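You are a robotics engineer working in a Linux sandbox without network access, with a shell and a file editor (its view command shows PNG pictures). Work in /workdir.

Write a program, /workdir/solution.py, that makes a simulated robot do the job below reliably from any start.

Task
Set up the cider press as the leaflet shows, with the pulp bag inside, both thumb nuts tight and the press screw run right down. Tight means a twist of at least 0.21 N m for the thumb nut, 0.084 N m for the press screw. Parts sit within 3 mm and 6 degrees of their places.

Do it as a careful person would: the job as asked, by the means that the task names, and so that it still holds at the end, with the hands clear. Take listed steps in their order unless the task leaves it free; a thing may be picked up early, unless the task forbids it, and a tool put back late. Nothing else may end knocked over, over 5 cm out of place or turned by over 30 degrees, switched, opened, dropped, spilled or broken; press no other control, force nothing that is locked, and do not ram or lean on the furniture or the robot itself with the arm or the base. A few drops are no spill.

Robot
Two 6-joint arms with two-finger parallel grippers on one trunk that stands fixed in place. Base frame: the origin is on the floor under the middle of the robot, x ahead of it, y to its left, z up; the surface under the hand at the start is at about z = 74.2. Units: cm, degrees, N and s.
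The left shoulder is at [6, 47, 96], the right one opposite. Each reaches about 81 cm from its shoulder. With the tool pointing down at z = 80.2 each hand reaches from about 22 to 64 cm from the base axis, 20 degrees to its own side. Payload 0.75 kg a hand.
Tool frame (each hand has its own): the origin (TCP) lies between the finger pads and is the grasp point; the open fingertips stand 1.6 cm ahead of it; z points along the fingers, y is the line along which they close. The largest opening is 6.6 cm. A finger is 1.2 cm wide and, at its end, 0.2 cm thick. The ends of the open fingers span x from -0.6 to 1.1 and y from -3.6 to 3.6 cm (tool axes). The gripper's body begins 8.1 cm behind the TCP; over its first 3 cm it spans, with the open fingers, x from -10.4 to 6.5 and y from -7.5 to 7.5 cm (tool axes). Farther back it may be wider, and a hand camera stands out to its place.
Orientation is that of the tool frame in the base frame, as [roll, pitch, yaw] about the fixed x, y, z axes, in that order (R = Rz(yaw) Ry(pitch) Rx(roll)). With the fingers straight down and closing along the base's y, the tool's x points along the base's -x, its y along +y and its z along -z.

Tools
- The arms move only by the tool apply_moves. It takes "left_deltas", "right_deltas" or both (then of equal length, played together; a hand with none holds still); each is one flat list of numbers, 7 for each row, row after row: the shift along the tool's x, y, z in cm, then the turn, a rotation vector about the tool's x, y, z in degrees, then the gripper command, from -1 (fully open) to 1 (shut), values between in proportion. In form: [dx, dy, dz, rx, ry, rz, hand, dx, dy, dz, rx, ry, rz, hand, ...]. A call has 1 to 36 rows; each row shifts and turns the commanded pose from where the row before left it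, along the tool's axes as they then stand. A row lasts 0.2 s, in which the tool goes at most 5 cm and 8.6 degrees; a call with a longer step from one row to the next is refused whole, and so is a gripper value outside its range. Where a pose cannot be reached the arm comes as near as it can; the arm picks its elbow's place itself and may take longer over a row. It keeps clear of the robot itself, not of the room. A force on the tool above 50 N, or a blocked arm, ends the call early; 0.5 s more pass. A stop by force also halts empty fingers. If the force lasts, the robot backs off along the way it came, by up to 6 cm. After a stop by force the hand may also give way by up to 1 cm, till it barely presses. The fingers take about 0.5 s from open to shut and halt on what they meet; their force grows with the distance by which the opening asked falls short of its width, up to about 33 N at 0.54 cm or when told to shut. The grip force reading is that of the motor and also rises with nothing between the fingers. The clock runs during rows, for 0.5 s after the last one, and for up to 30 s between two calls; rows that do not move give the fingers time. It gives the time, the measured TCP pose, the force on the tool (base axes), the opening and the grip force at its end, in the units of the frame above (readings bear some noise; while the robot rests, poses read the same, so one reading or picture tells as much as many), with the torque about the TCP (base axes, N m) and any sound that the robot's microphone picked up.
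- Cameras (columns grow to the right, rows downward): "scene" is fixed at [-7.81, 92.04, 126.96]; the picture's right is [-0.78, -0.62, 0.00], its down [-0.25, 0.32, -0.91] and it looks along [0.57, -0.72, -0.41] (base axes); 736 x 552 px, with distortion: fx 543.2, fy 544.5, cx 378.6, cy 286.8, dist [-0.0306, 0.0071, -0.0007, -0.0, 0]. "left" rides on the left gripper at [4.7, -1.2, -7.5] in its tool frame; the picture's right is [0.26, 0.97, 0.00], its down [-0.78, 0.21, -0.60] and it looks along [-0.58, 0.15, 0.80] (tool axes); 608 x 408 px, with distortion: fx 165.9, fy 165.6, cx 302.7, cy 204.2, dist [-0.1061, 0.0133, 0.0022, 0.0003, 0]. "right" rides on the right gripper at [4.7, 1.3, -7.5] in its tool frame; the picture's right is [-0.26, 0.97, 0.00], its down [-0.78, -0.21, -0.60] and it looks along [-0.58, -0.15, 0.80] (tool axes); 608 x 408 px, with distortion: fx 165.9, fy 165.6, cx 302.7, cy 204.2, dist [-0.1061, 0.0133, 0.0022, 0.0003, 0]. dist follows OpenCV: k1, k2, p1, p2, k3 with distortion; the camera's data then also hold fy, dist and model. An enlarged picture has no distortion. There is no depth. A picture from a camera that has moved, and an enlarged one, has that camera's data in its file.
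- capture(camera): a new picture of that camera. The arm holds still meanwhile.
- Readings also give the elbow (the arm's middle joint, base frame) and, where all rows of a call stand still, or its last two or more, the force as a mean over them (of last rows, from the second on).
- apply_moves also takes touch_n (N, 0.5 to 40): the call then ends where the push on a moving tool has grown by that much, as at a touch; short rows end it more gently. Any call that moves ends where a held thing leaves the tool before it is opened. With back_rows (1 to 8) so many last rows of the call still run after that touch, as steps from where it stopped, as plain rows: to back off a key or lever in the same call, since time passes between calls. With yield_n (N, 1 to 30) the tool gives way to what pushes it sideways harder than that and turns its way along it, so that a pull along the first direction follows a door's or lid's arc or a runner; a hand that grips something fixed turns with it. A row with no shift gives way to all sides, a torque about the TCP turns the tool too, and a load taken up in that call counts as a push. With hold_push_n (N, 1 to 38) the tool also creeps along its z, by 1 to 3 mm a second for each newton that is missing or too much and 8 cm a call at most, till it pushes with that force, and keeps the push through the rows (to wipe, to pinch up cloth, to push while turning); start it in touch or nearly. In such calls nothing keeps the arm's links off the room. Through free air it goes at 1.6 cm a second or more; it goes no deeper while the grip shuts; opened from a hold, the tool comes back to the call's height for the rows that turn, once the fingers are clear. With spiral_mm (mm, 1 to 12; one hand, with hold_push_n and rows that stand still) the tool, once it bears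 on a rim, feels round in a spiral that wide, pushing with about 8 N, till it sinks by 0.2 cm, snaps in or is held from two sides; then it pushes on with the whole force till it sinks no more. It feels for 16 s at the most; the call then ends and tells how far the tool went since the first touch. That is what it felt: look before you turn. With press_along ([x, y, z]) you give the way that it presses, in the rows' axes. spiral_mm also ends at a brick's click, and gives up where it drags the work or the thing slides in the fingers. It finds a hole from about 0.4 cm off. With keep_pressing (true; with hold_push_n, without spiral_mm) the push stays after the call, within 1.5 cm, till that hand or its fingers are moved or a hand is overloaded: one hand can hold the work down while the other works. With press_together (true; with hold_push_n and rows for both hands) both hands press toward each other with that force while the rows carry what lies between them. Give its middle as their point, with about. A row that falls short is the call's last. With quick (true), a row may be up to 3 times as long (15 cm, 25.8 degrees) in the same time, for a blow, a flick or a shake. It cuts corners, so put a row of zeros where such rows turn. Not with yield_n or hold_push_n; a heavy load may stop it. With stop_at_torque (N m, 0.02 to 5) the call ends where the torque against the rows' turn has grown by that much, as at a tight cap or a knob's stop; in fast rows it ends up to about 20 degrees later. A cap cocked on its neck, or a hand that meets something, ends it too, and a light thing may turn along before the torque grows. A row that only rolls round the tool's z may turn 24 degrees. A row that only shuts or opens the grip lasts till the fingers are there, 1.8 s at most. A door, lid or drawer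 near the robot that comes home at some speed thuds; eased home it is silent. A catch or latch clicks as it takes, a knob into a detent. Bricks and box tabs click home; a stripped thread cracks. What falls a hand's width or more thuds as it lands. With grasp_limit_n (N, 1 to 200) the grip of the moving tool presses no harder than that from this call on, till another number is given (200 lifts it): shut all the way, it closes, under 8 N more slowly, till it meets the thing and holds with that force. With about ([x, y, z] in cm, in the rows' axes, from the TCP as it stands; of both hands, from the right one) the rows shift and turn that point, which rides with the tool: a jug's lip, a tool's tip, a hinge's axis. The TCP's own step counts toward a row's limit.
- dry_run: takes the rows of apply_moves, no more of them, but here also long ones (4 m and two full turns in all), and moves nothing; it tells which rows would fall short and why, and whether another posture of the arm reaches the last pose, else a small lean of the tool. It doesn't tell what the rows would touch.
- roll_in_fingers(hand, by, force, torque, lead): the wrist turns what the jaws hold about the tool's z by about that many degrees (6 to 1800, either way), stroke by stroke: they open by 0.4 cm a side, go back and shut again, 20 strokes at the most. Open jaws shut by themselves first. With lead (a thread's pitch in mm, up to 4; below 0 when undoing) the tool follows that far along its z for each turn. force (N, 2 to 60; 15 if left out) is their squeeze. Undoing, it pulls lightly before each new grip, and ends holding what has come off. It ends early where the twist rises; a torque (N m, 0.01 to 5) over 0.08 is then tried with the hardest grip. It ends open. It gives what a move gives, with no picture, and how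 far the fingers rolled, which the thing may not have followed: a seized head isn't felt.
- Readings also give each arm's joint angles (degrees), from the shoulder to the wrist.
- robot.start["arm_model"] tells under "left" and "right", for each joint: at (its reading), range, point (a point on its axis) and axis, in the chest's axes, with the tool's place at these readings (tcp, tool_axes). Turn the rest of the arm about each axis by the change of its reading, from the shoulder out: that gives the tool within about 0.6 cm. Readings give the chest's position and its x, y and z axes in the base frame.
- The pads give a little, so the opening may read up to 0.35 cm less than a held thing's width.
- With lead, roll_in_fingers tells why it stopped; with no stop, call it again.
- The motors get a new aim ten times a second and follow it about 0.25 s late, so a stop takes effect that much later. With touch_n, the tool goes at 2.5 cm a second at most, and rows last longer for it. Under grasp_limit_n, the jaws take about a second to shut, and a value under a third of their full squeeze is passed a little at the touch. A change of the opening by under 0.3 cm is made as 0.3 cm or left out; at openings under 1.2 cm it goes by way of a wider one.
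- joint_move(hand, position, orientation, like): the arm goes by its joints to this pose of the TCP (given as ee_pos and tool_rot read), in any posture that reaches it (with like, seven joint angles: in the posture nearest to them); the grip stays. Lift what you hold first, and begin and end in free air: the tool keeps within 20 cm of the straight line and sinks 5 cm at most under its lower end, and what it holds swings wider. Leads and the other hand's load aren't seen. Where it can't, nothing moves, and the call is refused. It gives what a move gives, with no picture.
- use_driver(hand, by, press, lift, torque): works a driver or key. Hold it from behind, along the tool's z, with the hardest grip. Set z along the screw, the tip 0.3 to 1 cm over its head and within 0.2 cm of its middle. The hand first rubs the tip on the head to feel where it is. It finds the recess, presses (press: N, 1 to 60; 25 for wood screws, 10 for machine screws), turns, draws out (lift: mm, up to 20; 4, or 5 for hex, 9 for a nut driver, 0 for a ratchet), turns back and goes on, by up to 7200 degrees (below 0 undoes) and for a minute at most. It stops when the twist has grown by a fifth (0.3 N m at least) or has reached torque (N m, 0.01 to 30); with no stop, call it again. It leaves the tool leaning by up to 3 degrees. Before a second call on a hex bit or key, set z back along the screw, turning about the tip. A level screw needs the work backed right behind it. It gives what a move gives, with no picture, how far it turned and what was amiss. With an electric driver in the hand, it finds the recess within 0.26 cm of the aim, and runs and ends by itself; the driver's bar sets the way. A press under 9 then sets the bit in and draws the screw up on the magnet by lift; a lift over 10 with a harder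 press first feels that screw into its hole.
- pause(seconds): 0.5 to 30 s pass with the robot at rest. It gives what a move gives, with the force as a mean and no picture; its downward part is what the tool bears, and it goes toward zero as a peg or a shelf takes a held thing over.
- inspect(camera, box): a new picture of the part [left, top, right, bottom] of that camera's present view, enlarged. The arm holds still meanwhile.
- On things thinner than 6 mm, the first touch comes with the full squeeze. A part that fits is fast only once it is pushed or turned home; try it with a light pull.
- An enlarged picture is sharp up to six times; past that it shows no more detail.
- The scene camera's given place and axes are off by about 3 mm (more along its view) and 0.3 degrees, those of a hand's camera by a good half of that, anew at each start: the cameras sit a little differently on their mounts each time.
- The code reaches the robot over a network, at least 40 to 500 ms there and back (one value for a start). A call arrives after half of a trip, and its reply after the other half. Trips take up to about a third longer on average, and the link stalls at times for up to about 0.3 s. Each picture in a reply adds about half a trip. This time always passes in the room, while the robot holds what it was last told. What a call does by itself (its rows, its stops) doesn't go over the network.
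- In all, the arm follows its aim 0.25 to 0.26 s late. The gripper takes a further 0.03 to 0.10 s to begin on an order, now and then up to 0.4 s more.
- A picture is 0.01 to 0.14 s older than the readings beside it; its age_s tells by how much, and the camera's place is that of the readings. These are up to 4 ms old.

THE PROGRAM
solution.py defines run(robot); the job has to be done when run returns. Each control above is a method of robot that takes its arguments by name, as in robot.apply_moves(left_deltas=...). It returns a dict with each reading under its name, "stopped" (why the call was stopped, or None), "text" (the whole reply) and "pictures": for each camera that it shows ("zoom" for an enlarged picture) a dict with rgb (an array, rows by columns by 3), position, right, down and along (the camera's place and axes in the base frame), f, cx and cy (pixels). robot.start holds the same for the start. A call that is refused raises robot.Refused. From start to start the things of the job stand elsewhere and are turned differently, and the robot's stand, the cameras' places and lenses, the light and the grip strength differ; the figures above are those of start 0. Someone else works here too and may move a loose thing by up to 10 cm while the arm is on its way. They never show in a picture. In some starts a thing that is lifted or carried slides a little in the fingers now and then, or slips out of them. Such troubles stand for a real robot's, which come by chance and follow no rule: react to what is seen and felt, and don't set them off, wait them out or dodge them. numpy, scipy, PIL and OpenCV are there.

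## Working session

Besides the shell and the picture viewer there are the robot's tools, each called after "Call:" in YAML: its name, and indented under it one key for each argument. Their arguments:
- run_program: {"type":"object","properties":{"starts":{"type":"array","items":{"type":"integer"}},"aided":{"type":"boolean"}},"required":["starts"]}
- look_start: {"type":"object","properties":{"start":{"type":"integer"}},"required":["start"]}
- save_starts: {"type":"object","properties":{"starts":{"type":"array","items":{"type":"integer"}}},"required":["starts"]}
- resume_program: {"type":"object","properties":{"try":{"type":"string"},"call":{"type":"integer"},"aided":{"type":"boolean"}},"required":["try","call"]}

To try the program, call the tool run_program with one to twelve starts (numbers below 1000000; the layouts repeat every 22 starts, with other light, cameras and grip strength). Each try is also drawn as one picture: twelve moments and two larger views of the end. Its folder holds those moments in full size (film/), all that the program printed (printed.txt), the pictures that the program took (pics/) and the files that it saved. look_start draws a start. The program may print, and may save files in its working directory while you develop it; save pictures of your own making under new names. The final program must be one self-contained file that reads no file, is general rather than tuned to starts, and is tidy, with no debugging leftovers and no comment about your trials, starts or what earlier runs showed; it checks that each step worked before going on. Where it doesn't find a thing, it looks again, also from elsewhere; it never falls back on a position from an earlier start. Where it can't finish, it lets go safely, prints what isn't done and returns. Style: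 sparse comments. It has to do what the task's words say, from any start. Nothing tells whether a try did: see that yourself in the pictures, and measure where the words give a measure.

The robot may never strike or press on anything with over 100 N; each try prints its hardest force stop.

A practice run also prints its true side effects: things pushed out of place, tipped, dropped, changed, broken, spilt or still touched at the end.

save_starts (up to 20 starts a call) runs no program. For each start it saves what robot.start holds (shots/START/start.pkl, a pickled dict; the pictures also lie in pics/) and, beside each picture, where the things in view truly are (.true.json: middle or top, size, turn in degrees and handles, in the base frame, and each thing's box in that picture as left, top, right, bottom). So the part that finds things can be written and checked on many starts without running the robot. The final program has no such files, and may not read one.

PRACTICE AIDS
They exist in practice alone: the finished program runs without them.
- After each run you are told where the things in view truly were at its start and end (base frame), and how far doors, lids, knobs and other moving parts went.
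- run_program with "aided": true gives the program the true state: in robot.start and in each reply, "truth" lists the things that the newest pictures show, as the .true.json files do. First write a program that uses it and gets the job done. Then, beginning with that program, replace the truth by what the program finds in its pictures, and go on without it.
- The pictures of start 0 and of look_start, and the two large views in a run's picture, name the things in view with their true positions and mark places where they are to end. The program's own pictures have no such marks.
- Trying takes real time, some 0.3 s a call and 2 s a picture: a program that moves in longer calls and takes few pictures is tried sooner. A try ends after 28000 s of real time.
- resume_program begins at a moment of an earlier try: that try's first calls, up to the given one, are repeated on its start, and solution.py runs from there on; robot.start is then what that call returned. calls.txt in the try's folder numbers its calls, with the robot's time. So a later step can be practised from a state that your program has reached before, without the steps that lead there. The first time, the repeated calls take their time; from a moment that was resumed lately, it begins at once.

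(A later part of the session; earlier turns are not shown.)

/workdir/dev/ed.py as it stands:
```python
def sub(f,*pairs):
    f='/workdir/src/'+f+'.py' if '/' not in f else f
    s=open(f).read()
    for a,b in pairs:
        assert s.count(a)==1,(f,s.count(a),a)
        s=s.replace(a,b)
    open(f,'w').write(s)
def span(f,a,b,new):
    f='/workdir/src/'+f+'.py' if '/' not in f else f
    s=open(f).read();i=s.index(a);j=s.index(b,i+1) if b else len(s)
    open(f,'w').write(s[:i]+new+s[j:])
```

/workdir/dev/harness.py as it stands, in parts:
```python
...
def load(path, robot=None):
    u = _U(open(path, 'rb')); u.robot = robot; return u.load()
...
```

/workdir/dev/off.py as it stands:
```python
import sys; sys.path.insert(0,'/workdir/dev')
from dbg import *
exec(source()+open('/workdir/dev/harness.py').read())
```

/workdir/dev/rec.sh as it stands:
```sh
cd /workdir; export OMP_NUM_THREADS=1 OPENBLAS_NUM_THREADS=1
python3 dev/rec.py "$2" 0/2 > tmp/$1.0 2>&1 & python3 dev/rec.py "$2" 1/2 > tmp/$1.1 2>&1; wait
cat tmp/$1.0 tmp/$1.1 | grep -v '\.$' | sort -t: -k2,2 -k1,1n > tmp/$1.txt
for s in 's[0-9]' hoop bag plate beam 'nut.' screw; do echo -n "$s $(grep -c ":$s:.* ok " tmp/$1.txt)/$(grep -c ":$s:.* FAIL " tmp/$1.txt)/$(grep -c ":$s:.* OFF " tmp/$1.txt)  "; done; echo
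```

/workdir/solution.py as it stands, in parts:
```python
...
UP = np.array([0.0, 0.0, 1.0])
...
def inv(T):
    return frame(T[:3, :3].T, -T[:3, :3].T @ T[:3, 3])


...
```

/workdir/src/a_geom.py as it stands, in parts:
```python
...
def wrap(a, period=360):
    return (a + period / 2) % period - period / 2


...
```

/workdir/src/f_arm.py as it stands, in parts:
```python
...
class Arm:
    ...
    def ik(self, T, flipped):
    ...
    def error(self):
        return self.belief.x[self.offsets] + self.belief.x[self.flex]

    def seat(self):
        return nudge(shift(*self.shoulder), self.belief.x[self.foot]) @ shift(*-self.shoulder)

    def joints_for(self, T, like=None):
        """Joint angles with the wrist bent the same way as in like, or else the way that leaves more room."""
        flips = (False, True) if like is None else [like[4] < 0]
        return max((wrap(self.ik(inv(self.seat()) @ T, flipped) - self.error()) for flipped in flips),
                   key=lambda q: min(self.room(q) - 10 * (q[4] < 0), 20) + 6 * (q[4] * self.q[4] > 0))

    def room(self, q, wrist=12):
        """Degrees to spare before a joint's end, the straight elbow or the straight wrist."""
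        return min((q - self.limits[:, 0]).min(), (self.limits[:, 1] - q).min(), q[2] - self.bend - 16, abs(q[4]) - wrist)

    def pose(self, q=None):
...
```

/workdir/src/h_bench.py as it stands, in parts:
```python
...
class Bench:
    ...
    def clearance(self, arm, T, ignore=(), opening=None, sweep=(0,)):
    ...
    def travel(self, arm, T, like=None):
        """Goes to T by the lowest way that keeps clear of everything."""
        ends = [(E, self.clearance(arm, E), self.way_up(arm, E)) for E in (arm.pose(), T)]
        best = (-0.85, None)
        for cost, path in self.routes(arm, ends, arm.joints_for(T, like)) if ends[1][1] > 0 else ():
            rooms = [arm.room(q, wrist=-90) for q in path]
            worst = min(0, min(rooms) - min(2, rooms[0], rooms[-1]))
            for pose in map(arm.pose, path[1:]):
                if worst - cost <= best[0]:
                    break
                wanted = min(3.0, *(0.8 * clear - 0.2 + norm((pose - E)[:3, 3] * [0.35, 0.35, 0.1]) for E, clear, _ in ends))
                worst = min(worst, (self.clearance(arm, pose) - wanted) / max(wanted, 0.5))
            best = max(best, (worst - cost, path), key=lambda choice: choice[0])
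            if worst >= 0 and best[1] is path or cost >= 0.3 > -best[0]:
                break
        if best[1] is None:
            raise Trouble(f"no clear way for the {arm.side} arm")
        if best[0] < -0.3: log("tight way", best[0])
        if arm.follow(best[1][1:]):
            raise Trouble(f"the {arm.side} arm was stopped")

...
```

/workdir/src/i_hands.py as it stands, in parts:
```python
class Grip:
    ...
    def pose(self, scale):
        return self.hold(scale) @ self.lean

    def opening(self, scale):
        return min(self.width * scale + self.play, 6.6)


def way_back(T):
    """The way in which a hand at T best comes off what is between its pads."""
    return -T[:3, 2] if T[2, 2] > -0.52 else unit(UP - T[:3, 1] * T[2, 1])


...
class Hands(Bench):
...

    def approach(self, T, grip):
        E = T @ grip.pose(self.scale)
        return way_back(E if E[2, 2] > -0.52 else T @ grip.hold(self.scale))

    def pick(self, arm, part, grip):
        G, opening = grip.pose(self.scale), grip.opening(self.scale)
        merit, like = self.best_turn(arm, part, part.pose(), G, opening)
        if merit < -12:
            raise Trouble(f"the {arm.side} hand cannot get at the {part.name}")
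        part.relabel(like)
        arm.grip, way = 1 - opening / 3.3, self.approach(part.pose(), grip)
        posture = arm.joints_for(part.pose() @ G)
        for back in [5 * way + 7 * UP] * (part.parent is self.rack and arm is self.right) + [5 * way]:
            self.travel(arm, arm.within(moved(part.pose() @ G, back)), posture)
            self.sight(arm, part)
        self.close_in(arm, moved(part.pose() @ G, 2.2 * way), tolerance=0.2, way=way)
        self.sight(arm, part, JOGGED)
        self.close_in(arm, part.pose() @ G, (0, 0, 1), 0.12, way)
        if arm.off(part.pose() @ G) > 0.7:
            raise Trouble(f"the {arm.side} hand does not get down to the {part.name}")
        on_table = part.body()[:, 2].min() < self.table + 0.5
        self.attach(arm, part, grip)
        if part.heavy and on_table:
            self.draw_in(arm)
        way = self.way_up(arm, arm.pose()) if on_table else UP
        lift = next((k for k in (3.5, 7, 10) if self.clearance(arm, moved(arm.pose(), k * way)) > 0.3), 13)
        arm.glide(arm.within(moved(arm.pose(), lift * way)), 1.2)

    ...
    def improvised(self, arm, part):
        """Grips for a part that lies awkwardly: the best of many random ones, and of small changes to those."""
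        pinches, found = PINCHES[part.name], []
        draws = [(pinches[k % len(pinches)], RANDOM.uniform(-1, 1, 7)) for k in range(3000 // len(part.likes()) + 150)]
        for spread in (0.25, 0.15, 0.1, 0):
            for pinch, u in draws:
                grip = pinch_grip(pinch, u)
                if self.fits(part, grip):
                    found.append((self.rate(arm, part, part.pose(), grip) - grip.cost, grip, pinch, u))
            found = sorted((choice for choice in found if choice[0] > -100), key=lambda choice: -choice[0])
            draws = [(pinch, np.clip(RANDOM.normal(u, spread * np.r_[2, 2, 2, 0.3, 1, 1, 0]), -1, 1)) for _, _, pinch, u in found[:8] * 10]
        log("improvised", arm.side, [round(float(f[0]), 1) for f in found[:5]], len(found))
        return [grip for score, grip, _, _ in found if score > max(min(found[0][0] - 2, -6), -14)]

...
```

```bash
cd /workdir; export OMP_NUM_THREADS=1 OPENBLAS_NUM_THREADS=1; python3 - <<'E'
import sys; sys.path.insert(0,'dev')
from ed import *
span('f_arm','    def joints_for(','    def room(','''    def joints_for(self, T, like=None):
        """Joint angles in the posture of like, as far as the joints go, or else in the posture that leaves more room."""
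        def solution(flipped):
            return wrap(self.ik(inv(self.seat()) @ T, flipped) - self.error())

        if like is not None:
            return np.clip(like + wrap(solution(like[4] < 0) - like), *(self.limits + [2.5, -2.5]).T)
        return max(map(solution, (False, True)), key=lambda q: min(self.room(q) - 10 * (q[4] < 0), 20) + 6 * (q[4] * self.q[4] > 0))

''')
span('i_hands','    def approach(','    def pick(','''    def approach(self, arm, part, grip):
        """From where the open hand best comes to this grip."""
        T, hold = part.pose() @ grip.pose(self.scale), part.pose() @ grip.hold(self.scale)

        def clear(way):
            return min(self.clearance(arm, T, (), grip.opening(self.scale), np.outer([0.7, 1.5, 3, 5], way)), 0.3)

        return max([way_back(T if T[2, 2] > -0.52 else hold), way_back(T), -T[:3, 2], UP], key=clear)

''')
sub('i_hands',("self.approach(part.pose(), grip)","self.approach(arm, part, grip)"),
 ("for spread in (0.25, 0.15, 0.1, 0):","for spread in (0.25, 0.15, 0.2, 0.1, 0.1, 0):"),
 ('''key=lambda choice: -choice[0])
            draws = [(pinch, np''','''key=lambda choice: -choice[0])
            if not found or found[0][0] > -4:
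                break
            draws = [(pinch, np'''),("-6), -14)]","-6), -12)]"))
E
python3 -c "
import pickle;s=pickle.load(open('shots/0/start.pkl','rb'));print(s['arm_model']['left']['range'])"
cat tmp/b0.[01] | grep ':.*\(no clear\|cannot get\)' | cut -d' ' -f1 > tmp/f1; timeout 570 sh dev/rec.sh b1 tmp/f1; cat tmp/b1.txt | sed 's/no clear way for the//g; s/  */ /g; s/\. / /g' | cut -c1-400
```

```text
[[-175.0, 175.0], [-104.0, 70.0], [0.0, 0.0], [2.0, 178.0], [-175.0, 175.0], [-105.0, 126.0], [-175.0, 175.0]]
s[0-9] 5/1/0  hoop 0/0/0  bag 1/0/0  plate 2/0/0  beam 3/0/0  nut. 0/0/0  screw 1/0/0  
5:bag:9 r15/z0.0/116 ok 7s L138* fell L0
5:beam:6 r23/z0.0/34 ok 4s L6* L2
11:beam:0 r10/z0.0/135 ok 6s R38* fell R3 | left arm@lower>lower>travel best -0.8; start [47 26 81.] base 0.5/0.5 room 22 [ -7 48 83 -53 82 -172.]; end [48 -7 84.] hoop 2.9/2.5 room 16 [-44 54 59 -53 34 -17.]
11:beam:2 r15/z0.0/90 ok 5s R137* R137* fell L2 | left arm@shift_part>pick>travel best -0.8; start [ 39 14 103.] base 8.5/8.5 room 51 [-45 13 80 -1 75 3.]; end [35 31 81.] beam 2.5/2.5 room 19 [-29 10 155 -3 -31 2.]
3:plate:1 r14/z0.1/169 ok 87s R26* R26* fell L0 |the left hand does not get down to the p@fetch>shift_part>pick 
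10:plate:5 r13/z0.2/161 ok 11s R137* fell R137* fell L1
3:s0:2 r49/z1.1/90 FAIL 19s R21 R21 |no hand can get at the stave@fit_stave>mount>fetch |no hand can get at the stave@fit_stave>mount>fetch 
3:s3:6 r4/z2.4/69 ok 31s R14* R14* L2 | left arm@shift_part>pick>travel best -0.8; start [40 6 93.] stave 2.3/2.3 room 35 [-45 35 63 -14 79 84.]; end [29 2 88.] base -0.3/-0.3 room 23 [-64 47 54 5 94 72.]
4:s4:9 r11/z0.0/90 ok 17s R16* fell R2
11:s4:9 r10/z0.0/90 ok 19s R14* fell R41* L0
6:s6:4 r10/z0.0/90 ok 29s R29 R29* fell R22* L0 |no hand can get at the stave@fit_stave>mount>fetch 
5:s8:3 r43/z0.0/90 ok 12s R13* fell R2
3:screw:8 r10/z0.0/77 ok 15s R14* R138* R2 | left arm@lower>lower>travel best -0.8; start [49 14 80.] base 1.1/1.1 room 5 [-37 65 32 1 97 -37.]; end [52 13 79.] beam 3.4/2.5 room 4 [-29 66 32 -19 90 117.]
```

```bash
cd /workdir; export OMP_NUM_THREADS=1 OPENBLAS_NUM_THREADS=1; cat dev/reg.py dev/regall.sh; awk '{print}' tmp/r2.txt | cut -c1-150 | head -60
```

```text
import sys; sys.path.insert(0,'/workdir/dev')
import off
from off import *
import glob
quiet = '-v' not in sys.argv
L=[]
_l=off.log
off.log=lambda *a: (L.append(a), quiet or _l(*a))
for f in [a for a in sys.argv[1:] if a!='-v']:
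    L.clear(); t=time.process_time()
    try:
        if '/tr_' in f:
            J,arm,part,T,sights,truth=load(f); v=sights[0].view
            middle=np.r_[v.on_level([v.size/2],J.table+2)[0]]
            hints=[moved(T,J.table*UP)]
        else: J,arm,part,sights,middle,hints,truth=load(f)
    except Exception as e: print(f,'unloadable',e); continue
    Rec.truth=truth
    for p in J.belief.parts: p.heavy=p.name=='bag'
    J.identify(arm,part,sights,middle,hints)
    s=[a for a in L if a[0]=='search']; sc=sorted([round(float(a[1]),2) for a in L if a[0]=='score'])[::-1]
    def te(p):
        P = np.concatenate([at(s.T, s.points) for s in p.solids]); c = p.point(*(P.min(0) + P.max(0)) / 2); ts = tru(p.name)
        if not ts: return None
        t = min(ts, key=lambda t: norm(t[0] - c)); return c - t[0] - (p.name=='base')*0.79*J.scale*bearing(t[1]+90), t[2]
    e,b=te(part),te(J.base)
    tr=[a for a in L if a[0]=='trial']; S=[a for a in L if a[0]=='score']
    k=[i for i,a in enumerate(S) if a[1]==s[0][2]]
    print(f[5:].replace('_start','s').replace('/tr_',':').replace('/id_',':')[:-4], *([sc[:2], 'sh', tr[k[0]][4][0][1:], 'fill %.2f'%S[k[0]][2], 'z %.1f'%(part.body()[:,2].min()-J.table), part.pose()[2,:3].round(2), *([(e[0]-(b[0] if b else 0)).round(1), 'tilt %s/%.0f'%(e[1],angle(part.pose()[:3,2],UP))] if e else [])] if part.known else ['NOT FOUND', sc[:2]]), '%.0fs'%(time.process_time()-t),flush=True)
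#!/bin/bash
cd /workdir; export OMP_NUM_THREADS=1 OPENBLAS_NUM_THREADS=1
grep "${2:-.}" dev/regset.txt > tmp/rs; split -n r/2 tmp/rs tmp/rs_
python3 dev/reg.py $(cat tmp/rs_aa) > tmp/ra.txt 2>&1 &
python3 dev/reg.py $(cat tmp/rs_ab) > tmp/rb.txt 2>&1; wait
sort tmp/ra.txt tmp/rb.txt | sed 's/  */ /g; s/\[ /[/g; s/ \]/]/g; s/, / /g; s/\([ \[-]\)0\./\1./g' > tmp/$1.txt; cat tmp/$1.txt
021s1:0599_stave [2.31 2.23] sh [.95 .95 .8 1.0] fill 1.42 z .2 [-.04 1. .01] [-.4 .1 .4] tilt 90/90 8s
021s3:0555_stave [2.1 2.09] sh [.94 .88 .86 .95] fill 1.08 z .1 [-.09 .94 -.32] [-.1 . .3] tilt 109/109 9s
021s4:0110_nut [2.38 2.35] sh [.96 .98 .98 .98] fill 1.05 z .2 [-. .01 1.] [-2.6 -62.4 .3] tilt 0/1 7s
021s4:0648_stave [2.04 2.03] sh [.98 1.0 .91 .88] fill .98 z .1 [-. 1. .] [.3 .1 .3] tilt 90/90 9s
021s6:0348_stave [2.22 2.22] sh [.79 .91 .98 .82] fill 1.24 z 3.7 [.06 1. .] [-. .2 .2] tilt 90/90 8s
021s9:0142_plate [2.47 2.46] sh [.92 .94 .85 .95] fill 1.04 z .1 [.01 .01 1.] [-.3 .1 .3] tilt 0/1 10s
021s9:1150_screw [1.38 1.38] sh [.91 .88] fill .15 z -.3 [-.21 .97 .08] 3s
022s11:0687_bag [.96 .78] sh [.66 .38 .31 .51] fill -.15 z 3.0 [-.02 .14 .99] [-.8 -.1 .9] tilt 0/8 8s
022s4:0874_hoop [1.49 1.33] sh [.75 .74 .7 .62] fill .14 z 10.7 [-.23 -.33 .92] [-. .1 -.2] tilt 21/24 8s
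022s4:0934_hoop NOT FOUND [1.5 1.48] 5s
022s5:0098_nut [1.69 1.67] sh [.95 .96 1.0] fill .44 z .0 [-.04 .02 1.] [-. .1 .2] tilt 0/3 5s
022s5:0668_beam [2.25 2.25] sh [.98 .89 .92] fill .94 z .1 [-. . 1.] [-. -.2 .3] tilt 0/0 9s
022s5:0779_nut [1.29 1.21] sh [.92 .0 .92 .97] fill -.02 z 17.7 [-.12 -.06 .99] [-.7 .3 .1] tilt 0/8 7s
022s6:0689_hoop [2.08 2.07] sh [.96 .98 .83 .94] fill .56 z 11.8 [-.05 -.15 .99] [-.1 .2 .1] tilt 8/9 8s
022s6:0813_bag NOT FOUND [.83 .79] 9s
022s9:0130_plate [2.49 2.49] sh [.93 .93 .74 .99] fill 1.08 z .1 [.02 -. 1.] [-.3 -.1 .3] tilt 0/1 9s
022s9:0357_stave [1.63 1.63] sh [.92 .94 .8 1.0] fill .72 z .1 [-1. . .01] [-. .1 .4] tilt 90/90 8s
023s10:0747_beam [2.08 2.08] sh [.98 .98 .98] fill .75 z .3 [-. . 1.] [-. -.1 .4] tilt 0/0 10s
023s10:1448_screw NOT FOUND [.8 .78] 5s
023s1:0713_plate [2.39 2.37] sh [.88 .88 .71 .79] fill 1.13 z -.1 [-.01 -.01 1.] [.1 .1 .1] tilt 0/1 10s
023s1:0735_plate [2.37 2.35] sh [.81 .87 .78 .84] fill 1.12 z -.1 [-.01 . 1.] [.1 -. .1] tilt 0/1 10s
023s1:0920_nut [2.21 2.16] sh [.96 1.0 .93] fill 1.27 z .0 [-.13 -.06 -.99] [-.2 .1 .1] tilt 0/172 5s
023s33:0436_stave [2.28 2.25] sh [.78 .95 .82 .87] fill 1.43 z .3 [-.02 1. .] [-. -. .4] tilt 90/90 8s
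023s8:0710_nut [2.15 2.08] sh [.94 .96 .93 .96] fill 1.05 z .2 [-.01 . 1.] [.1 . .2] tilt 0/0 7s
023s8:1010_screw [1.36 1.35] sh [.49 .62 .65 .74] fill .27 z 1.2 [.06 .96 -.28] 6s
025s44:0277_stave [1.66 1.66] sh [.87 .76 .89 .87] fill .54 z 2.8 [. . 1.] [-. .1 .3] tilt 0/0 9s
025s44:0423_stave [1.77 1.73] sh [.9 .88 .87 .84] fill .41 z 4.7 [-.17 .05 .98] [-.1 .1 .4] tilt 10/10 8s
025s44:0575_stave [1.66 1.64] sh [.92 .94 .85 .78] fill .26 z 2.9 [.01 .01 1.] [-. -.1 .5] tilt 0/1 8s
025s44:0672_hoop [1.99 1.99] sh [.79 .9 .74 .95] fill .61 z 11.9 [-.03 -.01 1.] [.1 -.1 .1] tilt 0/2 8s
025s44:0789_nut NOT FOUND [.35 .35] 5s
025s47:0361_stave [1.93 1.83] sh [.9 .94 .85 .86] fill .41 z 2.9 [-. . 1.] [-.1 . .2] tilt 0/0 8s
025s47:0504_stave [2.32 2.32] sh [.89 .95 .69 .93] fill 1.37 z 1.0 [-.42 .91 .] [. -. .3] tilt 90/90 8s
025s47:0517_stave [2.31 2.23] sh [.86 .77 .96 .85] fill 1.44 z .9 [-.38 .92 -.03] [.1 -. .2] tilt 90/91 8s
025s47:0695_stave [2.34 2.33] sh [.89 .85 .98 .84] fill 1.44 z 1.0 [-.39 .92 -.02] [.2 -. .3] tilt 90/91 8s
025s47:0830_plate [1.49 1.43] sh [.55 .52 .44 .56] fill .18 z 11.9 [.16 .2 .97] [.3 .1 .2] tilt 0/15 9s
025s47:0856_beam [2.34 2.33] sh [.99 .98 .96 1.0] fill .88 z .2 [. . 1.] [.2 .1 .3] tilt 0/0 12s
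025s47:0880_beam [2.04 2.04] sh [.99 .97 .89 .98] fill .51 z .4 [-. -. -1.] [.1 .1 .2] tilt 180/180 12s
025s49:0189_stave [1.56 1.54] sh [.92 .97 .95] fill .58 z .0 [-.95 .1 -.29] [-.1 .1 .1] tilt 107/107 6s
025s49:0553_stave [1.53 1.53] sh [.98 .95 .92 .87] fill .28 z 5.2 [. . 1.] [.1 . .4] tilt 0/0 8s
025s49:0645_hoop [1.87 1.87] sh [.75 .79 .55 .73] fill .43 z 11.5 [.2 .16 .97] [.1 . .1] tilt 16/15 8s
025s51:0136_beam [2.16 2.16] sh [.98 .95 .9 .98] fill .73 z .2 [. -.03 1.] [.2 .1 .4] tilt 0/2 12s
025s51:0419_stave [2.01 1.66] sh [.88 .97 .75 .82] fill 1.10 z 3.4 [-.01 .98 -.17] [-.1 .1 .6] tilt 76/100 8s
025s51:0739_bag [1.28 1.25] sh [.49 .55 .17 .33] fill .32 z 7.3 [.54 -.61 -.57] [2.4 1. -4.5] tilt 45/125 9s
025s51:0747_bag [1.4 1.2] sh [.71 .49 .53 .58] fill .48 z 9.2 [.61 -.29 -.74] [2.8 .4 -2.6] tilt 45/138 9s
025s53:0260_stave [1.82 1.81] sh [.84 .87 .88] fill .42 z 1.3 [-. .13 .99] [. .1 .3] tilt 7/8 6s
025s53:0478_stave [1.57 1.43] sh [.96 .79 .86 .88] fill .08 z 2.9 [-. .02 1.] [-.1 .1 .3] tilt 0/1 7s
025s53:0565_stave [1.87 1.81] sh [.85 .92 .82] fill .43 z 1.4 [-. -. 1.] [. . .4] tilt 0/0 6s
025s53:0815_plate [1.5 1.49] sh [.79 .81 .58 .76] fill .04 z 2.4 [.52 -.72 -.45] [.1 .1 .] tilt 116/117 9s
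025s53:1085_screw [1.4 1.4] sh [.71 .55 .62] fill .41 z -.1 [.1 .99 .1] 4s
025s54:0154_plate [1.72 1.7] sh [.82 .77 .81 .64] fill .42 z .1 [. . 1.] [.3 .1 .3] tilt 0/0 10s
025s54:0383_stave [2.08 2.03] sh [.76 .77 .9 .87] fill .93 z 3.1 [-.16 .49 .86] [. . .4] tilt 31/31 8s
025s54:0665_hoop [1.45 1.45] sh [.73 .87 .72 .92] fill .09 z -.1 [-. -.04 1.] [.1 -.1 -.3] tilt 4/2 8s
025s55:0622_stave [1.33 1.07] sh [.95 .84 .83 .85] fill -.11 z 3.0 [.01 -. 1.] [-.1 -.1 .2] tilt 0/0 8s
025s55:0767_plate [1.83 1.74] sh [.43 .7 .42 .62] fill .39 z 13.0 [.12 -.04 .99] [-. .1 1.] tilt 0/7 10s
025s55:0795_beam [1.7 1.66] sh [1.0 .89 .86 .99] fill .16 z 13.8 [.06 .25 .97] [.1 .1 .2] tilt 15/15 11s
025s55:0803_beam [2.37 2.33] sh [.99 .92 .89 .98] fill .87 z 14.0 [.07 .24 .97] [. .1 .3] tilt 15/14 11s
025s55:1002_nut NOT FOUND [1.22 1.21] 4s
```

```bash
cd /workdir && wc -l src/*.py && ls runs | tail -12 && cat dev/m_b.py
```

```text
   104 src/a_geom.py
   115 src/b_solid.py
   164 src/c_view.py
   132 src/d_parts.py
   205 src/e_belief.py
   277 src/f_arm.py
   192 src/g_find.py
   321 src/h_bench.py
   585 src/i_hands.py
   275 src/j_job.py
  2370 total
023_start6
023_start7
023_start8
024_start10
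025_start44
025_start46
025_start47
025_start49
025_start51
025_start53
025_start54
025_start55
N=int(os.getcwd().split('start')[-1].split('_')[0]) if 'start' in os.getcwd() else -1
TRIES=5
DROPS={44:dict(s1=[2.7],s4=[2.9],s7=[3],hoop=[1.8],nut0=[1.9]),
46:dict(s0=[0.9],s3=[1.3],s6=[2.8],bag=[1.6],screw=[2.8]),
47:dict(s2=[3],s5=[2.85],s9=[2.9],plate=[1.8],beam=[1.7]),
49:dict(s0=[1.15],s8=[2.8],hoop=[2],nut1=[2]),
51:dict(s5=[2.6],bag=[2.8],beam=[2]),
53:dict(s2=[1.2],s6=[3],plate=[1.6],screw=[3]),
54:dict(s3=[2.75],hoop=[1.5],bag=[3],nut0=[1.7],screw=[1.6]),
55:dict(s4=[1.1],s9=[3],plate=[2],beam=[1.85],nut1=[1.8])}.get(N,{})
```

```bash
cd /workdir && cat src/h_bench.py
```

```text
# ---------------------------------------------------------------- moving, looking and handling

ON_TABLE = np.array([0.7, 0.7, 0.2, 0.4, 0.4, 4.0])
IN_HAND = np.array([0.15, 0.06, 0.15, 1.0, 1.5, 1.0])
ANYHOW = np.array([0.5, 0.5, 0.4, 7.0, 7.0, 7.0])
NUDGED = np.array([0.5, 0.5, 0.03, 0.05, 0.05, 2.0])
JOGGED = np.array([0.08, 0.08, 0.05, 0.03, 0.03, 0.4])
SEATED = np.array([0.08, 0.08, 0.08, 0.4, 0.4, 1.0])
ASKEW = np.array([0.25, 0.25, 0.3, 2.5, 2.5, 0.0])


def downward(p, tilt=0.0, way=0.0):
    return frame(rz(way) @ turn([0, 180 - tilt, 0]), p)


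def about(limit, step):
    return sorted(range(-limit, limit + 1, step), key=abs)


def distances(P):
    chart = np.ones((100, 150), np.uint8)
    chart[cells(P)] = 0
    return cv2.distanceTransform(chart, cv2.DIST_L2, 5)


def right_of(y):
    return np.mgrid[0:100, -70:y, 0:1].reshape(3, -1).T


class Bench:
    def __init__(self, robot):
        self.belief = belief = Belief(74.2)
        self.left, self.right = Arm(robot, belief, "left"), Arm(robot, belief, "right")
        self.base = Part(belief, "base", base_solids(), 4.4, 180)
        self.rack = Part(belief, "rack", rack_solids(), 2.0, 180)
        self.staves = [Part(belief, "stave", stave_solids(), STAVE_LENGTH, 180, two_ended=True) for _ in SLOTS]
        self.hoop = Part(belief, "hoop", hoop_solids(), HOOP_HEIGHT)
        self.bag = Part(belief, "bag", bag_solids(), 9.6, heavy=True)
        self.plate = Part(belief, "plate", plate_solids(), 0.8)
        self.beam = Part(belief, "beam", beam_solids(), BEAM_HEIGHT, 180)
        self.nuts = [Part(belief, "nut", nut_solids(), NUT_HEIGHT, two_ended=True) for _ in range(2)]
        self.screw = Part(belief, "screw", screw_solids(), 1.3, 180)
        self.holder = Part(belief, "holder", holder_solids(), 3.73, 90)
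        self.top, self.back, self.surveys = None, np.inf, 0

    table = property(lambda self: self.belief.table)
    scale = property(lambda self: self.belief.scale)

    def other(self, arm):
        return self.left if arm is self.right else self.right

    def aboard(self, carrier):
        return [part for part in self.belief.known if part.parent is carrier]

    def clearance(self, arm, T, ignore=(), opening=None, sweep=(0,)):
        P = at(T, arm.shape(opening))
        P = np.concatenate([P + d for d in sweep])
        things = [part for part in self.belief.known if part.parent is not arm] + [self.other(arm)]
        x, y, z = P.T
        leaflet = np.maximum(self.back + 0.55 * (z - self.table) - x, 14 - y) + 1
        deck, shoulders = np.maximum(x - 18.2, z - 83.4), np.hypot(x - 6, np.abs(y) - 47) - 8
        return min(np.min([z - self.table + 0.55, x - 3, leaflet, deck, shoulders]),
                   *(thing.distance(P) for thing in things if thing not in ignore))

    def merit(self, arm, T, ignore=(), opening=None):
        """0 for a pose with room to come and go, falling below -10 for one that is out of reach or touches something."""
        q = arm.joints_for(T)
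        spare = arm.room(q)
        if spare < 0:
            return spare - 100
        clear = self.clearance(arm, T, ignore, opening, (0, 3 * UP, 8 * UP, -5 * T[:3, 2]))
        return 20 * min(clear - 0.5, 0) + min(clear - 2, 0) + min(spare - 20, 0) / 10 - abs(q[5]) / 150

    def way_up(self, arm, T):
        """The step, a centimetre high, by which the hand best rises from T."""
        def clear(way):
            return min(self.clearance(arm, T, sweep=[k * way for k in (3, 6, 9, 13)]), 2.5) - norm(flat(way))

        return UP if clear(UP) > 2 else max([UP, *(UP + circle(0.4, 8))], key=clear)

    def routes(self, arm, ends, like):
        """Ways up, across and down: first the direct ones, from the lowest on, then those that swerve."""
        (start, _, _), (T, _, _) = ends
        low, high = sorted((start[2, 3], T[2, 3]))
        for aside in (None, *circle(8, 6)):
            for level in (*np.arange(low, high - 3, 7), *(high + np.array([0, 4, 8, 12, 17, 23]))):
                A, B = (arm.within(moved(E, (level - E[2, 3]) * up)) if level > E[2, 3] else E for E, _, up in ends)
                path = [arm.q] + (arm.line(A) if norm(A[:3, 3] - start[:3, 3]) > 0.5 else [])
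                q = arm.joints_for(B, like)
                if aside is not None:
                    middle = (path[-1] + q) / 2
                    path += arm.arc(arm.joints_for(arm.within(moved(arm.pose(middle), aside)), middle), path[-1])
                path += arm.arc(q, path[-1])
                path += arm.line(T, start=q) if norm(B[:3, 3] - T[:3, 3]) > 0.5 else []
                if all(np.abs(a - b).max() < 30 or a[4] * b[4] < 0 for a, b in zip(path, path[1:])):
                    yield 0.01 * max(level - high, 0) + 0.3 * (aside is not None), path

    def travel(self, arm, T, like=None):
        """Goes to T by the lowest way that keeps clear of everything."""
        ends = [(E, self.clearance(arm, E), self.way_up(arm, E)) for E in (arm.pose(), T)]
        best = (-0.85, None)
        for cost, path in self.routes(arm, ends, arm.joints_for(T, like)) if ends[1][1] > 0 else ():
            rooms = [arm.room(q, wrist=-90) for q in path]
            worst = min(0, min(rooms) - min(2, rooms[0], rooms[-1]))
            for pose in map(arm.pose, path[1:]):
                if worst - cost <= best[0]:
                    break
                wanted = min(3.0, *(0.8 * clear - 0.2 + norm((pose - E)[:3, 3] * [0.35, 0.35, 0.1]) for E, clear, _ in ends))
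                worst = min(worst, (self.clearance(arm, pose) - wanted) / max(wanted, 0.5))
            best = max(best, (worst - cost, path), key=lambda choice: choice[0])
            if worst >= 0 and best[1] is path or cost >= 0.3 > -best[0]:
                break
        if best[1] is None:
            raise Trouble(f"no clear way for the {arm.side} arm")
        if best[0] < -0.3: log("tight way", best[0])
        if arm.follow(best[1][1:]):
            raise Trouble(f"the {arm.side} arm was stopped")

    def park(self, arm, aside=35):
        T = downward([26, aside * np.sign(arm.shoulder[1]), self.table + 34], 0, -90 * (aside < 35))
        if arm.off(T) > 3:
            self.travel(arm, T)

    def calibrate(self):
        """Finds the base and learns each arm's errors from a round of looks at it."""
        belief, base = self.belief, self.base
        self.park(self.right)
        for arm, side in ((self.left, 1), (self.right, -1)):
            self.travel(arm, downward([36, 3 + 6 * side, 106], 28, -12 * side))
            if not base.known:
                self.find_base(arm)
            spread, views = belief.P.copy(), []
            for distance, tilt, swerve, roll in ((42, 30, 0, 0), (36, 28, 0, 25), (34, 30, 30, 65), (34, 30, -30, 10),
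                                                 (32, 20, -20, -50), (32, 15, 0, -95), (34, 42, 15, -20)):
                self.travel(arm, arm.lookout(base.point(z=5), distance, tilt, swerve * side, roll * side))
                views.append((arm.picture(at(base.pose(), circle(11, 8, 4)), 12), arm.q))
                belief.best_fit(arm, views[-1][0], [base], arm.offsets, about(8 * (len(views) < 3), 4))
            belief.P, shares = spread, []
            for view, arm.q in views:
                belief.fade(arm.flex, 0.4, arm.FLEX)
                shares.append(belief.observe(arm, view, [base])[base])
            if np.median(shares) < 0.6:
                raise Trouble("the base does not show clearly")
            self.park(arm)

    def find_base(self, arm):
        for _ in range(3):
            sight = Sight(arm, arm.picture())
            score, T = sight.candidates(self.base, BENCH, 1)[0]
            if score > 0.7:
                self.base.put(None, T, [3, 3, 0.01, 0.05, 0.05, 6])
                if self.belief.best_fit(arm, sight.view, [self.base], self.base.slot, range(0, 180, 12))[self.base] > 0.6:
                    return
            self.base.known = False
            self.travel(arm, moved(arm.pose(), [0, 14 if arm.pose()[1, 3] < 12 else -26, 0]))
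        raise Trouble("the base is not to be seen")

    def survey(self):
        """Wide pictures of the whole table, each time from other places."""
        sights, jog = [], 4 * bool(self.surveys) * bearing(130 * self.surveys)
        self.surveys += 1
        for arm, side in ((self.right, -1), (self.left, 1)):
            self.park(self.other(arm))
            for x, y, tilt in ((32, 10, 8), (50, 16, 38), (52, 36, 38), (31, 40, 6)):
                self.travel(arm, arm.within(downward(jog + [x, y * side, self.table + 31], tilt)))
                sights.append(Sight(arm, arm.picture()))
        return sights

    def scout(self, point):
        """The arm that is to look at this point, with the other one out of its way."""
        arm = self.left if point[1] > -6 else self.right
        if self.other(arm).pose()[1, 3] * np.sign(arm.shoulder[1]) > -28:
            self.park(self.other(arm))
        return arm

    def viewpoint(self, arm, part):
        middle = part.body().mean(0)
        size = np.linalg.norm(part.body() - middle, axis=1).max()
        poses = [arm.lookout(middle, 17 + 1.2 * size + back, tilt, swerve)
                 for back in (0, 6, 12) for tilt, swerve in ((12, 0), (22, 50), (22, -50))]
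        seen = [np.mean(first_hit(self.belief.placed(arm)[:-2], at(T, arm.lens[:3, 3]), part.body() - at(T, arm.lens[:3, 3]))[2]
                        == self.belief.known.index(part)) for T in poses]
        merits = [self.merit(arm, T) + 4 * share - 0.1 * k for k, (T, share) in enumerate(zip(poses, seen))]
        return poses[int(np.argmax(merits))]

    def confirm(self, arm, part, T):
        """Looks closely at where the part seems to lie, and keeps it there if it does."""
        belief = self.belief
        self.lay(part, T)
        viewpoint, part.known = self.viewpoint(arm, part), False
        if self.merit(arm, viewpoint) < -8:
            return False
        self.travel(arm, viewpoint)
        x, P, part.known = belief.x.copy(), belief.P.copy(), True
        view = arm.picture(part.body(), 16)
        turns = about(90, 6) if part is self.base else about(8 * (part.period > 0), 4)
        share = belief.best_fit(arm, view, [part], part.slot, turns)[part]
        view.T = arm.camera()
        likeness = min(Sight(arm, view).likeness(arm, parts) for parts in [[part]] + [self.aboard(part)] * (part is self.rack) if parts)
        log("confirm", part.name, part.point(), share, likeness)
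        if share < 0.45 or share + 2 * min(likeness, 0.25) < 1:
            belief.x, belief.P, part.known = x, P, False
        return part.known

    def lay(self, part, T):
        """Takes the part to lie at T on the table."""
        if part is self.screw or not part.resting(T):
            part.put(None, T, ANYHOW)
        else:
            part.put(None, T, ON_TABLE * [1, 1, 1, 1, 1, part.period > 0 or abs(T[2, 2]) < 0.9])

    def pick_out(self, part, sights, zone=BENCH):
        """Tries the likeliest places for the part in the sights."""
        found = sorted((c for sight in sights for c in sight.candidates(part, zone)), key=lambda c: -c[0])
        tried = []
        for score, T in found:
            on_table = self.top[cells(T[:3, 3] + circle(np.ptp(part.points[:, 0]) / 2 + 4, 24))].mean() > 0.4
            if score > 0.6 and on_table and len(tried) < 7 and all(norm(T[:3, 3] - p) > 2.5 for p in tried):
                tried.append(T[:3, 3])
                log("candidate", part.name, score)
                if self.confirm(self.scout(T[:3, 3]), part, T):
                    for sight in sights:
                        sight.cover([(part.solids, part.pose(), self.scale)])
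                    return True
        return False

    def trial(self, arm, part, T, sights):
        """Fits the part to all the sights from T on; gives the shares of its edges and colours that agree."""
        belief, q, results = self.belief, arm.q, []
        self.lay(part, T)
        for sight in sights + sights[:1]:
            arm.q = sight.q
            belief.fade(arm.flex, 0.5, arm.FLEX)
            share = belief.observe(arm, sight.view, [part], 0.35)[part]
            results.append((share, sight.likeness(arm, [part, *self.aboard(part)])))
        arm.q = q
        log("trial", part.name, part.body().mean(0), part.pose()[2, :3], np.round(results, 2).T.tolist())
        return np.mean(sorted(results[1:])[-3:], 0)

    def identify(self, arm, part, sights, middle, hints=()):
        """Puts the part at the pose near this point that agrees best with the sights, if any does."""
        belief, zone = self.belief, middle[:2] + [[-20, -20], [20, 20]]
        haze = part not in (self.base, self.rack) and Silhouettes(part, sights, self.top, zone, middle[2] - self.table + 17, 0.5)
        poses = [moved(T, -self.table * UP) for T in hints] + (haze.guesses() if haze else [])
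        if part not in self.staves:
            poses += [sight.candidates(part, zone, 1)[0][1] for sight in sights]
        x, P = belief.x, belief.P
        best = (-np.inf, x, P, part.parent, part.start, False)
        for k, T in enumerate(poses):
            belief.x, belief.P = x.copy(), P.copy()
            share, likeness = self.trial(arm, part, T, sights)
            fill, hinted = haze and haze.score(part.local()), k < len(hints)
            score = share + likeness + 0.5 * max(fill, 0) + 0.08 * hinted + 0.1 * (part.pose()[2, 2] > 0.9)
            log("score", score, fill)
            if share > 0.45 and (likeness > 0.25 and (hinted or fill >= 0) or share > 0.8) and score > best[0]:
                best = (score, belief.x, belief.P, None, part.start, True)
        _, belief.x, belief.P, part.parent, part.start, part.known = best
        log("search", part.name, best[0], part.body().mean(0), part.pose()[2, :3])

    def search(self, part, middle, hints=()):
        """Looks from several sides for the part near this point; tells whether it is found."""
        arm, sights = self.scout(middle), []
        if not arm.load():
            arm.grip = -1.0
        for tilt, swerve in ((8, 0), (32, 75), (38, 0), (32, -75)):
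            poses = [arm.lookout(middle, distance, tilt, swerve, -0.6 * swerve) for distance in (32, 38, 44)]
            T = next((T for T in poses if self.clearance(arm, T) > 3 and arm.spare(T) > 3), None)
            if T is not None:
                self.travel(arm, T)
                sights.append(Sight(arm, arm.picture(middle + circle(16, 8))))
        if sights:
            self.identify(arm, part, sights, middle, hints)
        return part.known

    def find_again(self, part, hints=()):
        """Looks for a part that is not where it was: around that place and on top of the press, then all over the table."""
        low, top, hints = (self.table + 2) * UP, self.base.point(z=POST_TOP), [part.pose(), *hints]
        places = [flat(part.body().mean(0)) + low]
        if norm(flat(places[0] - top)) < 20 and part is not self.base:
            places.insert(int(part.parent is not self.base or part.point()[2] < self.table + 10), top)
        if any(self.search(part, place, hints) for place in places):
            return
        sights, tried = self.survey(), []
        if part not in self.staves and self.pick_out(part, sights):
            return
        for T in Silhouettes(part, sights, self.top, BENCH, 9, 0.7).guesses() if part not in (self.base, self.rack) else ():
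            middle = flat(part.body(T).mean(0)) + low
            if len(tried) < 3 and all(norm(middle - p) > 8 for p in tried):
                tried.append(middle)
                if self.search(part, middle):
                    return
        raise Trouble(f"the {part.name} is not to be found")

    def find_kit(self):
        sights = self.survey()
        P = np.mgrid[0:100, -70:80, 0:1][..., 0].transpose(1, 2, 0) + self.table * UP
        self.top = np.uint8(cv2.blur(np.float32(sum(sight.table_votes(P) for sight in sights)), (3, 3)) > 0)
        for stave, slot in zip(self.staves, SLOTS):
            stave.put(self.rack, stave.sized(slot), [0.08, 0.08, 0.05, 1.0, 1.0, 1.5])
        for part in (self.beam, self.plate, self.hoop, self.bag, *self.nuts, self.rack, self.screw):
            if not part.known and not self.pick_out(part, sights):
                raise Trouble(f"the {part.name} is not to be found")
        self.pick_out(self.holder, sights, self.screw.point()[:2] + [[-18, -18], [18, 18]])
        self.chart_table(self.top)
        self.park(self.right)

    def chart_table(self, light):
        """Charts the free table: light, of a piece with where the kit lies, and short of the leaflet behind it."""
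        known = np.concatenate([part.body()[:, 1::-1] for part in self.belief.known]) + [70, 0]
        outline = cv2.convexHull(np.int32(known.round()))
        self.back = max(part.body()[:, 0].max() for part in (self.hoop, self.bag, self.plate)) + 2
        light[int(self.back):, 84:] = 0
        light = cv2.morphologyEx(cv2.fillConvexPoly(light, outline, 1), cv2.MORPH_OPEN, np.ones((7, 7)))
        pieces = cv2.connectedComponents(light)[1]
        self.top = cv2.fillConvexPoly(np.uint8(pieces == pieces[cells(self.base.point())]), outline, 1)

    def inland(self):
        """A chart of how far it is to the edge of the free table."""
        return cv2.distanceTransform(self.top, cv2.DIST_L2, 5)
```

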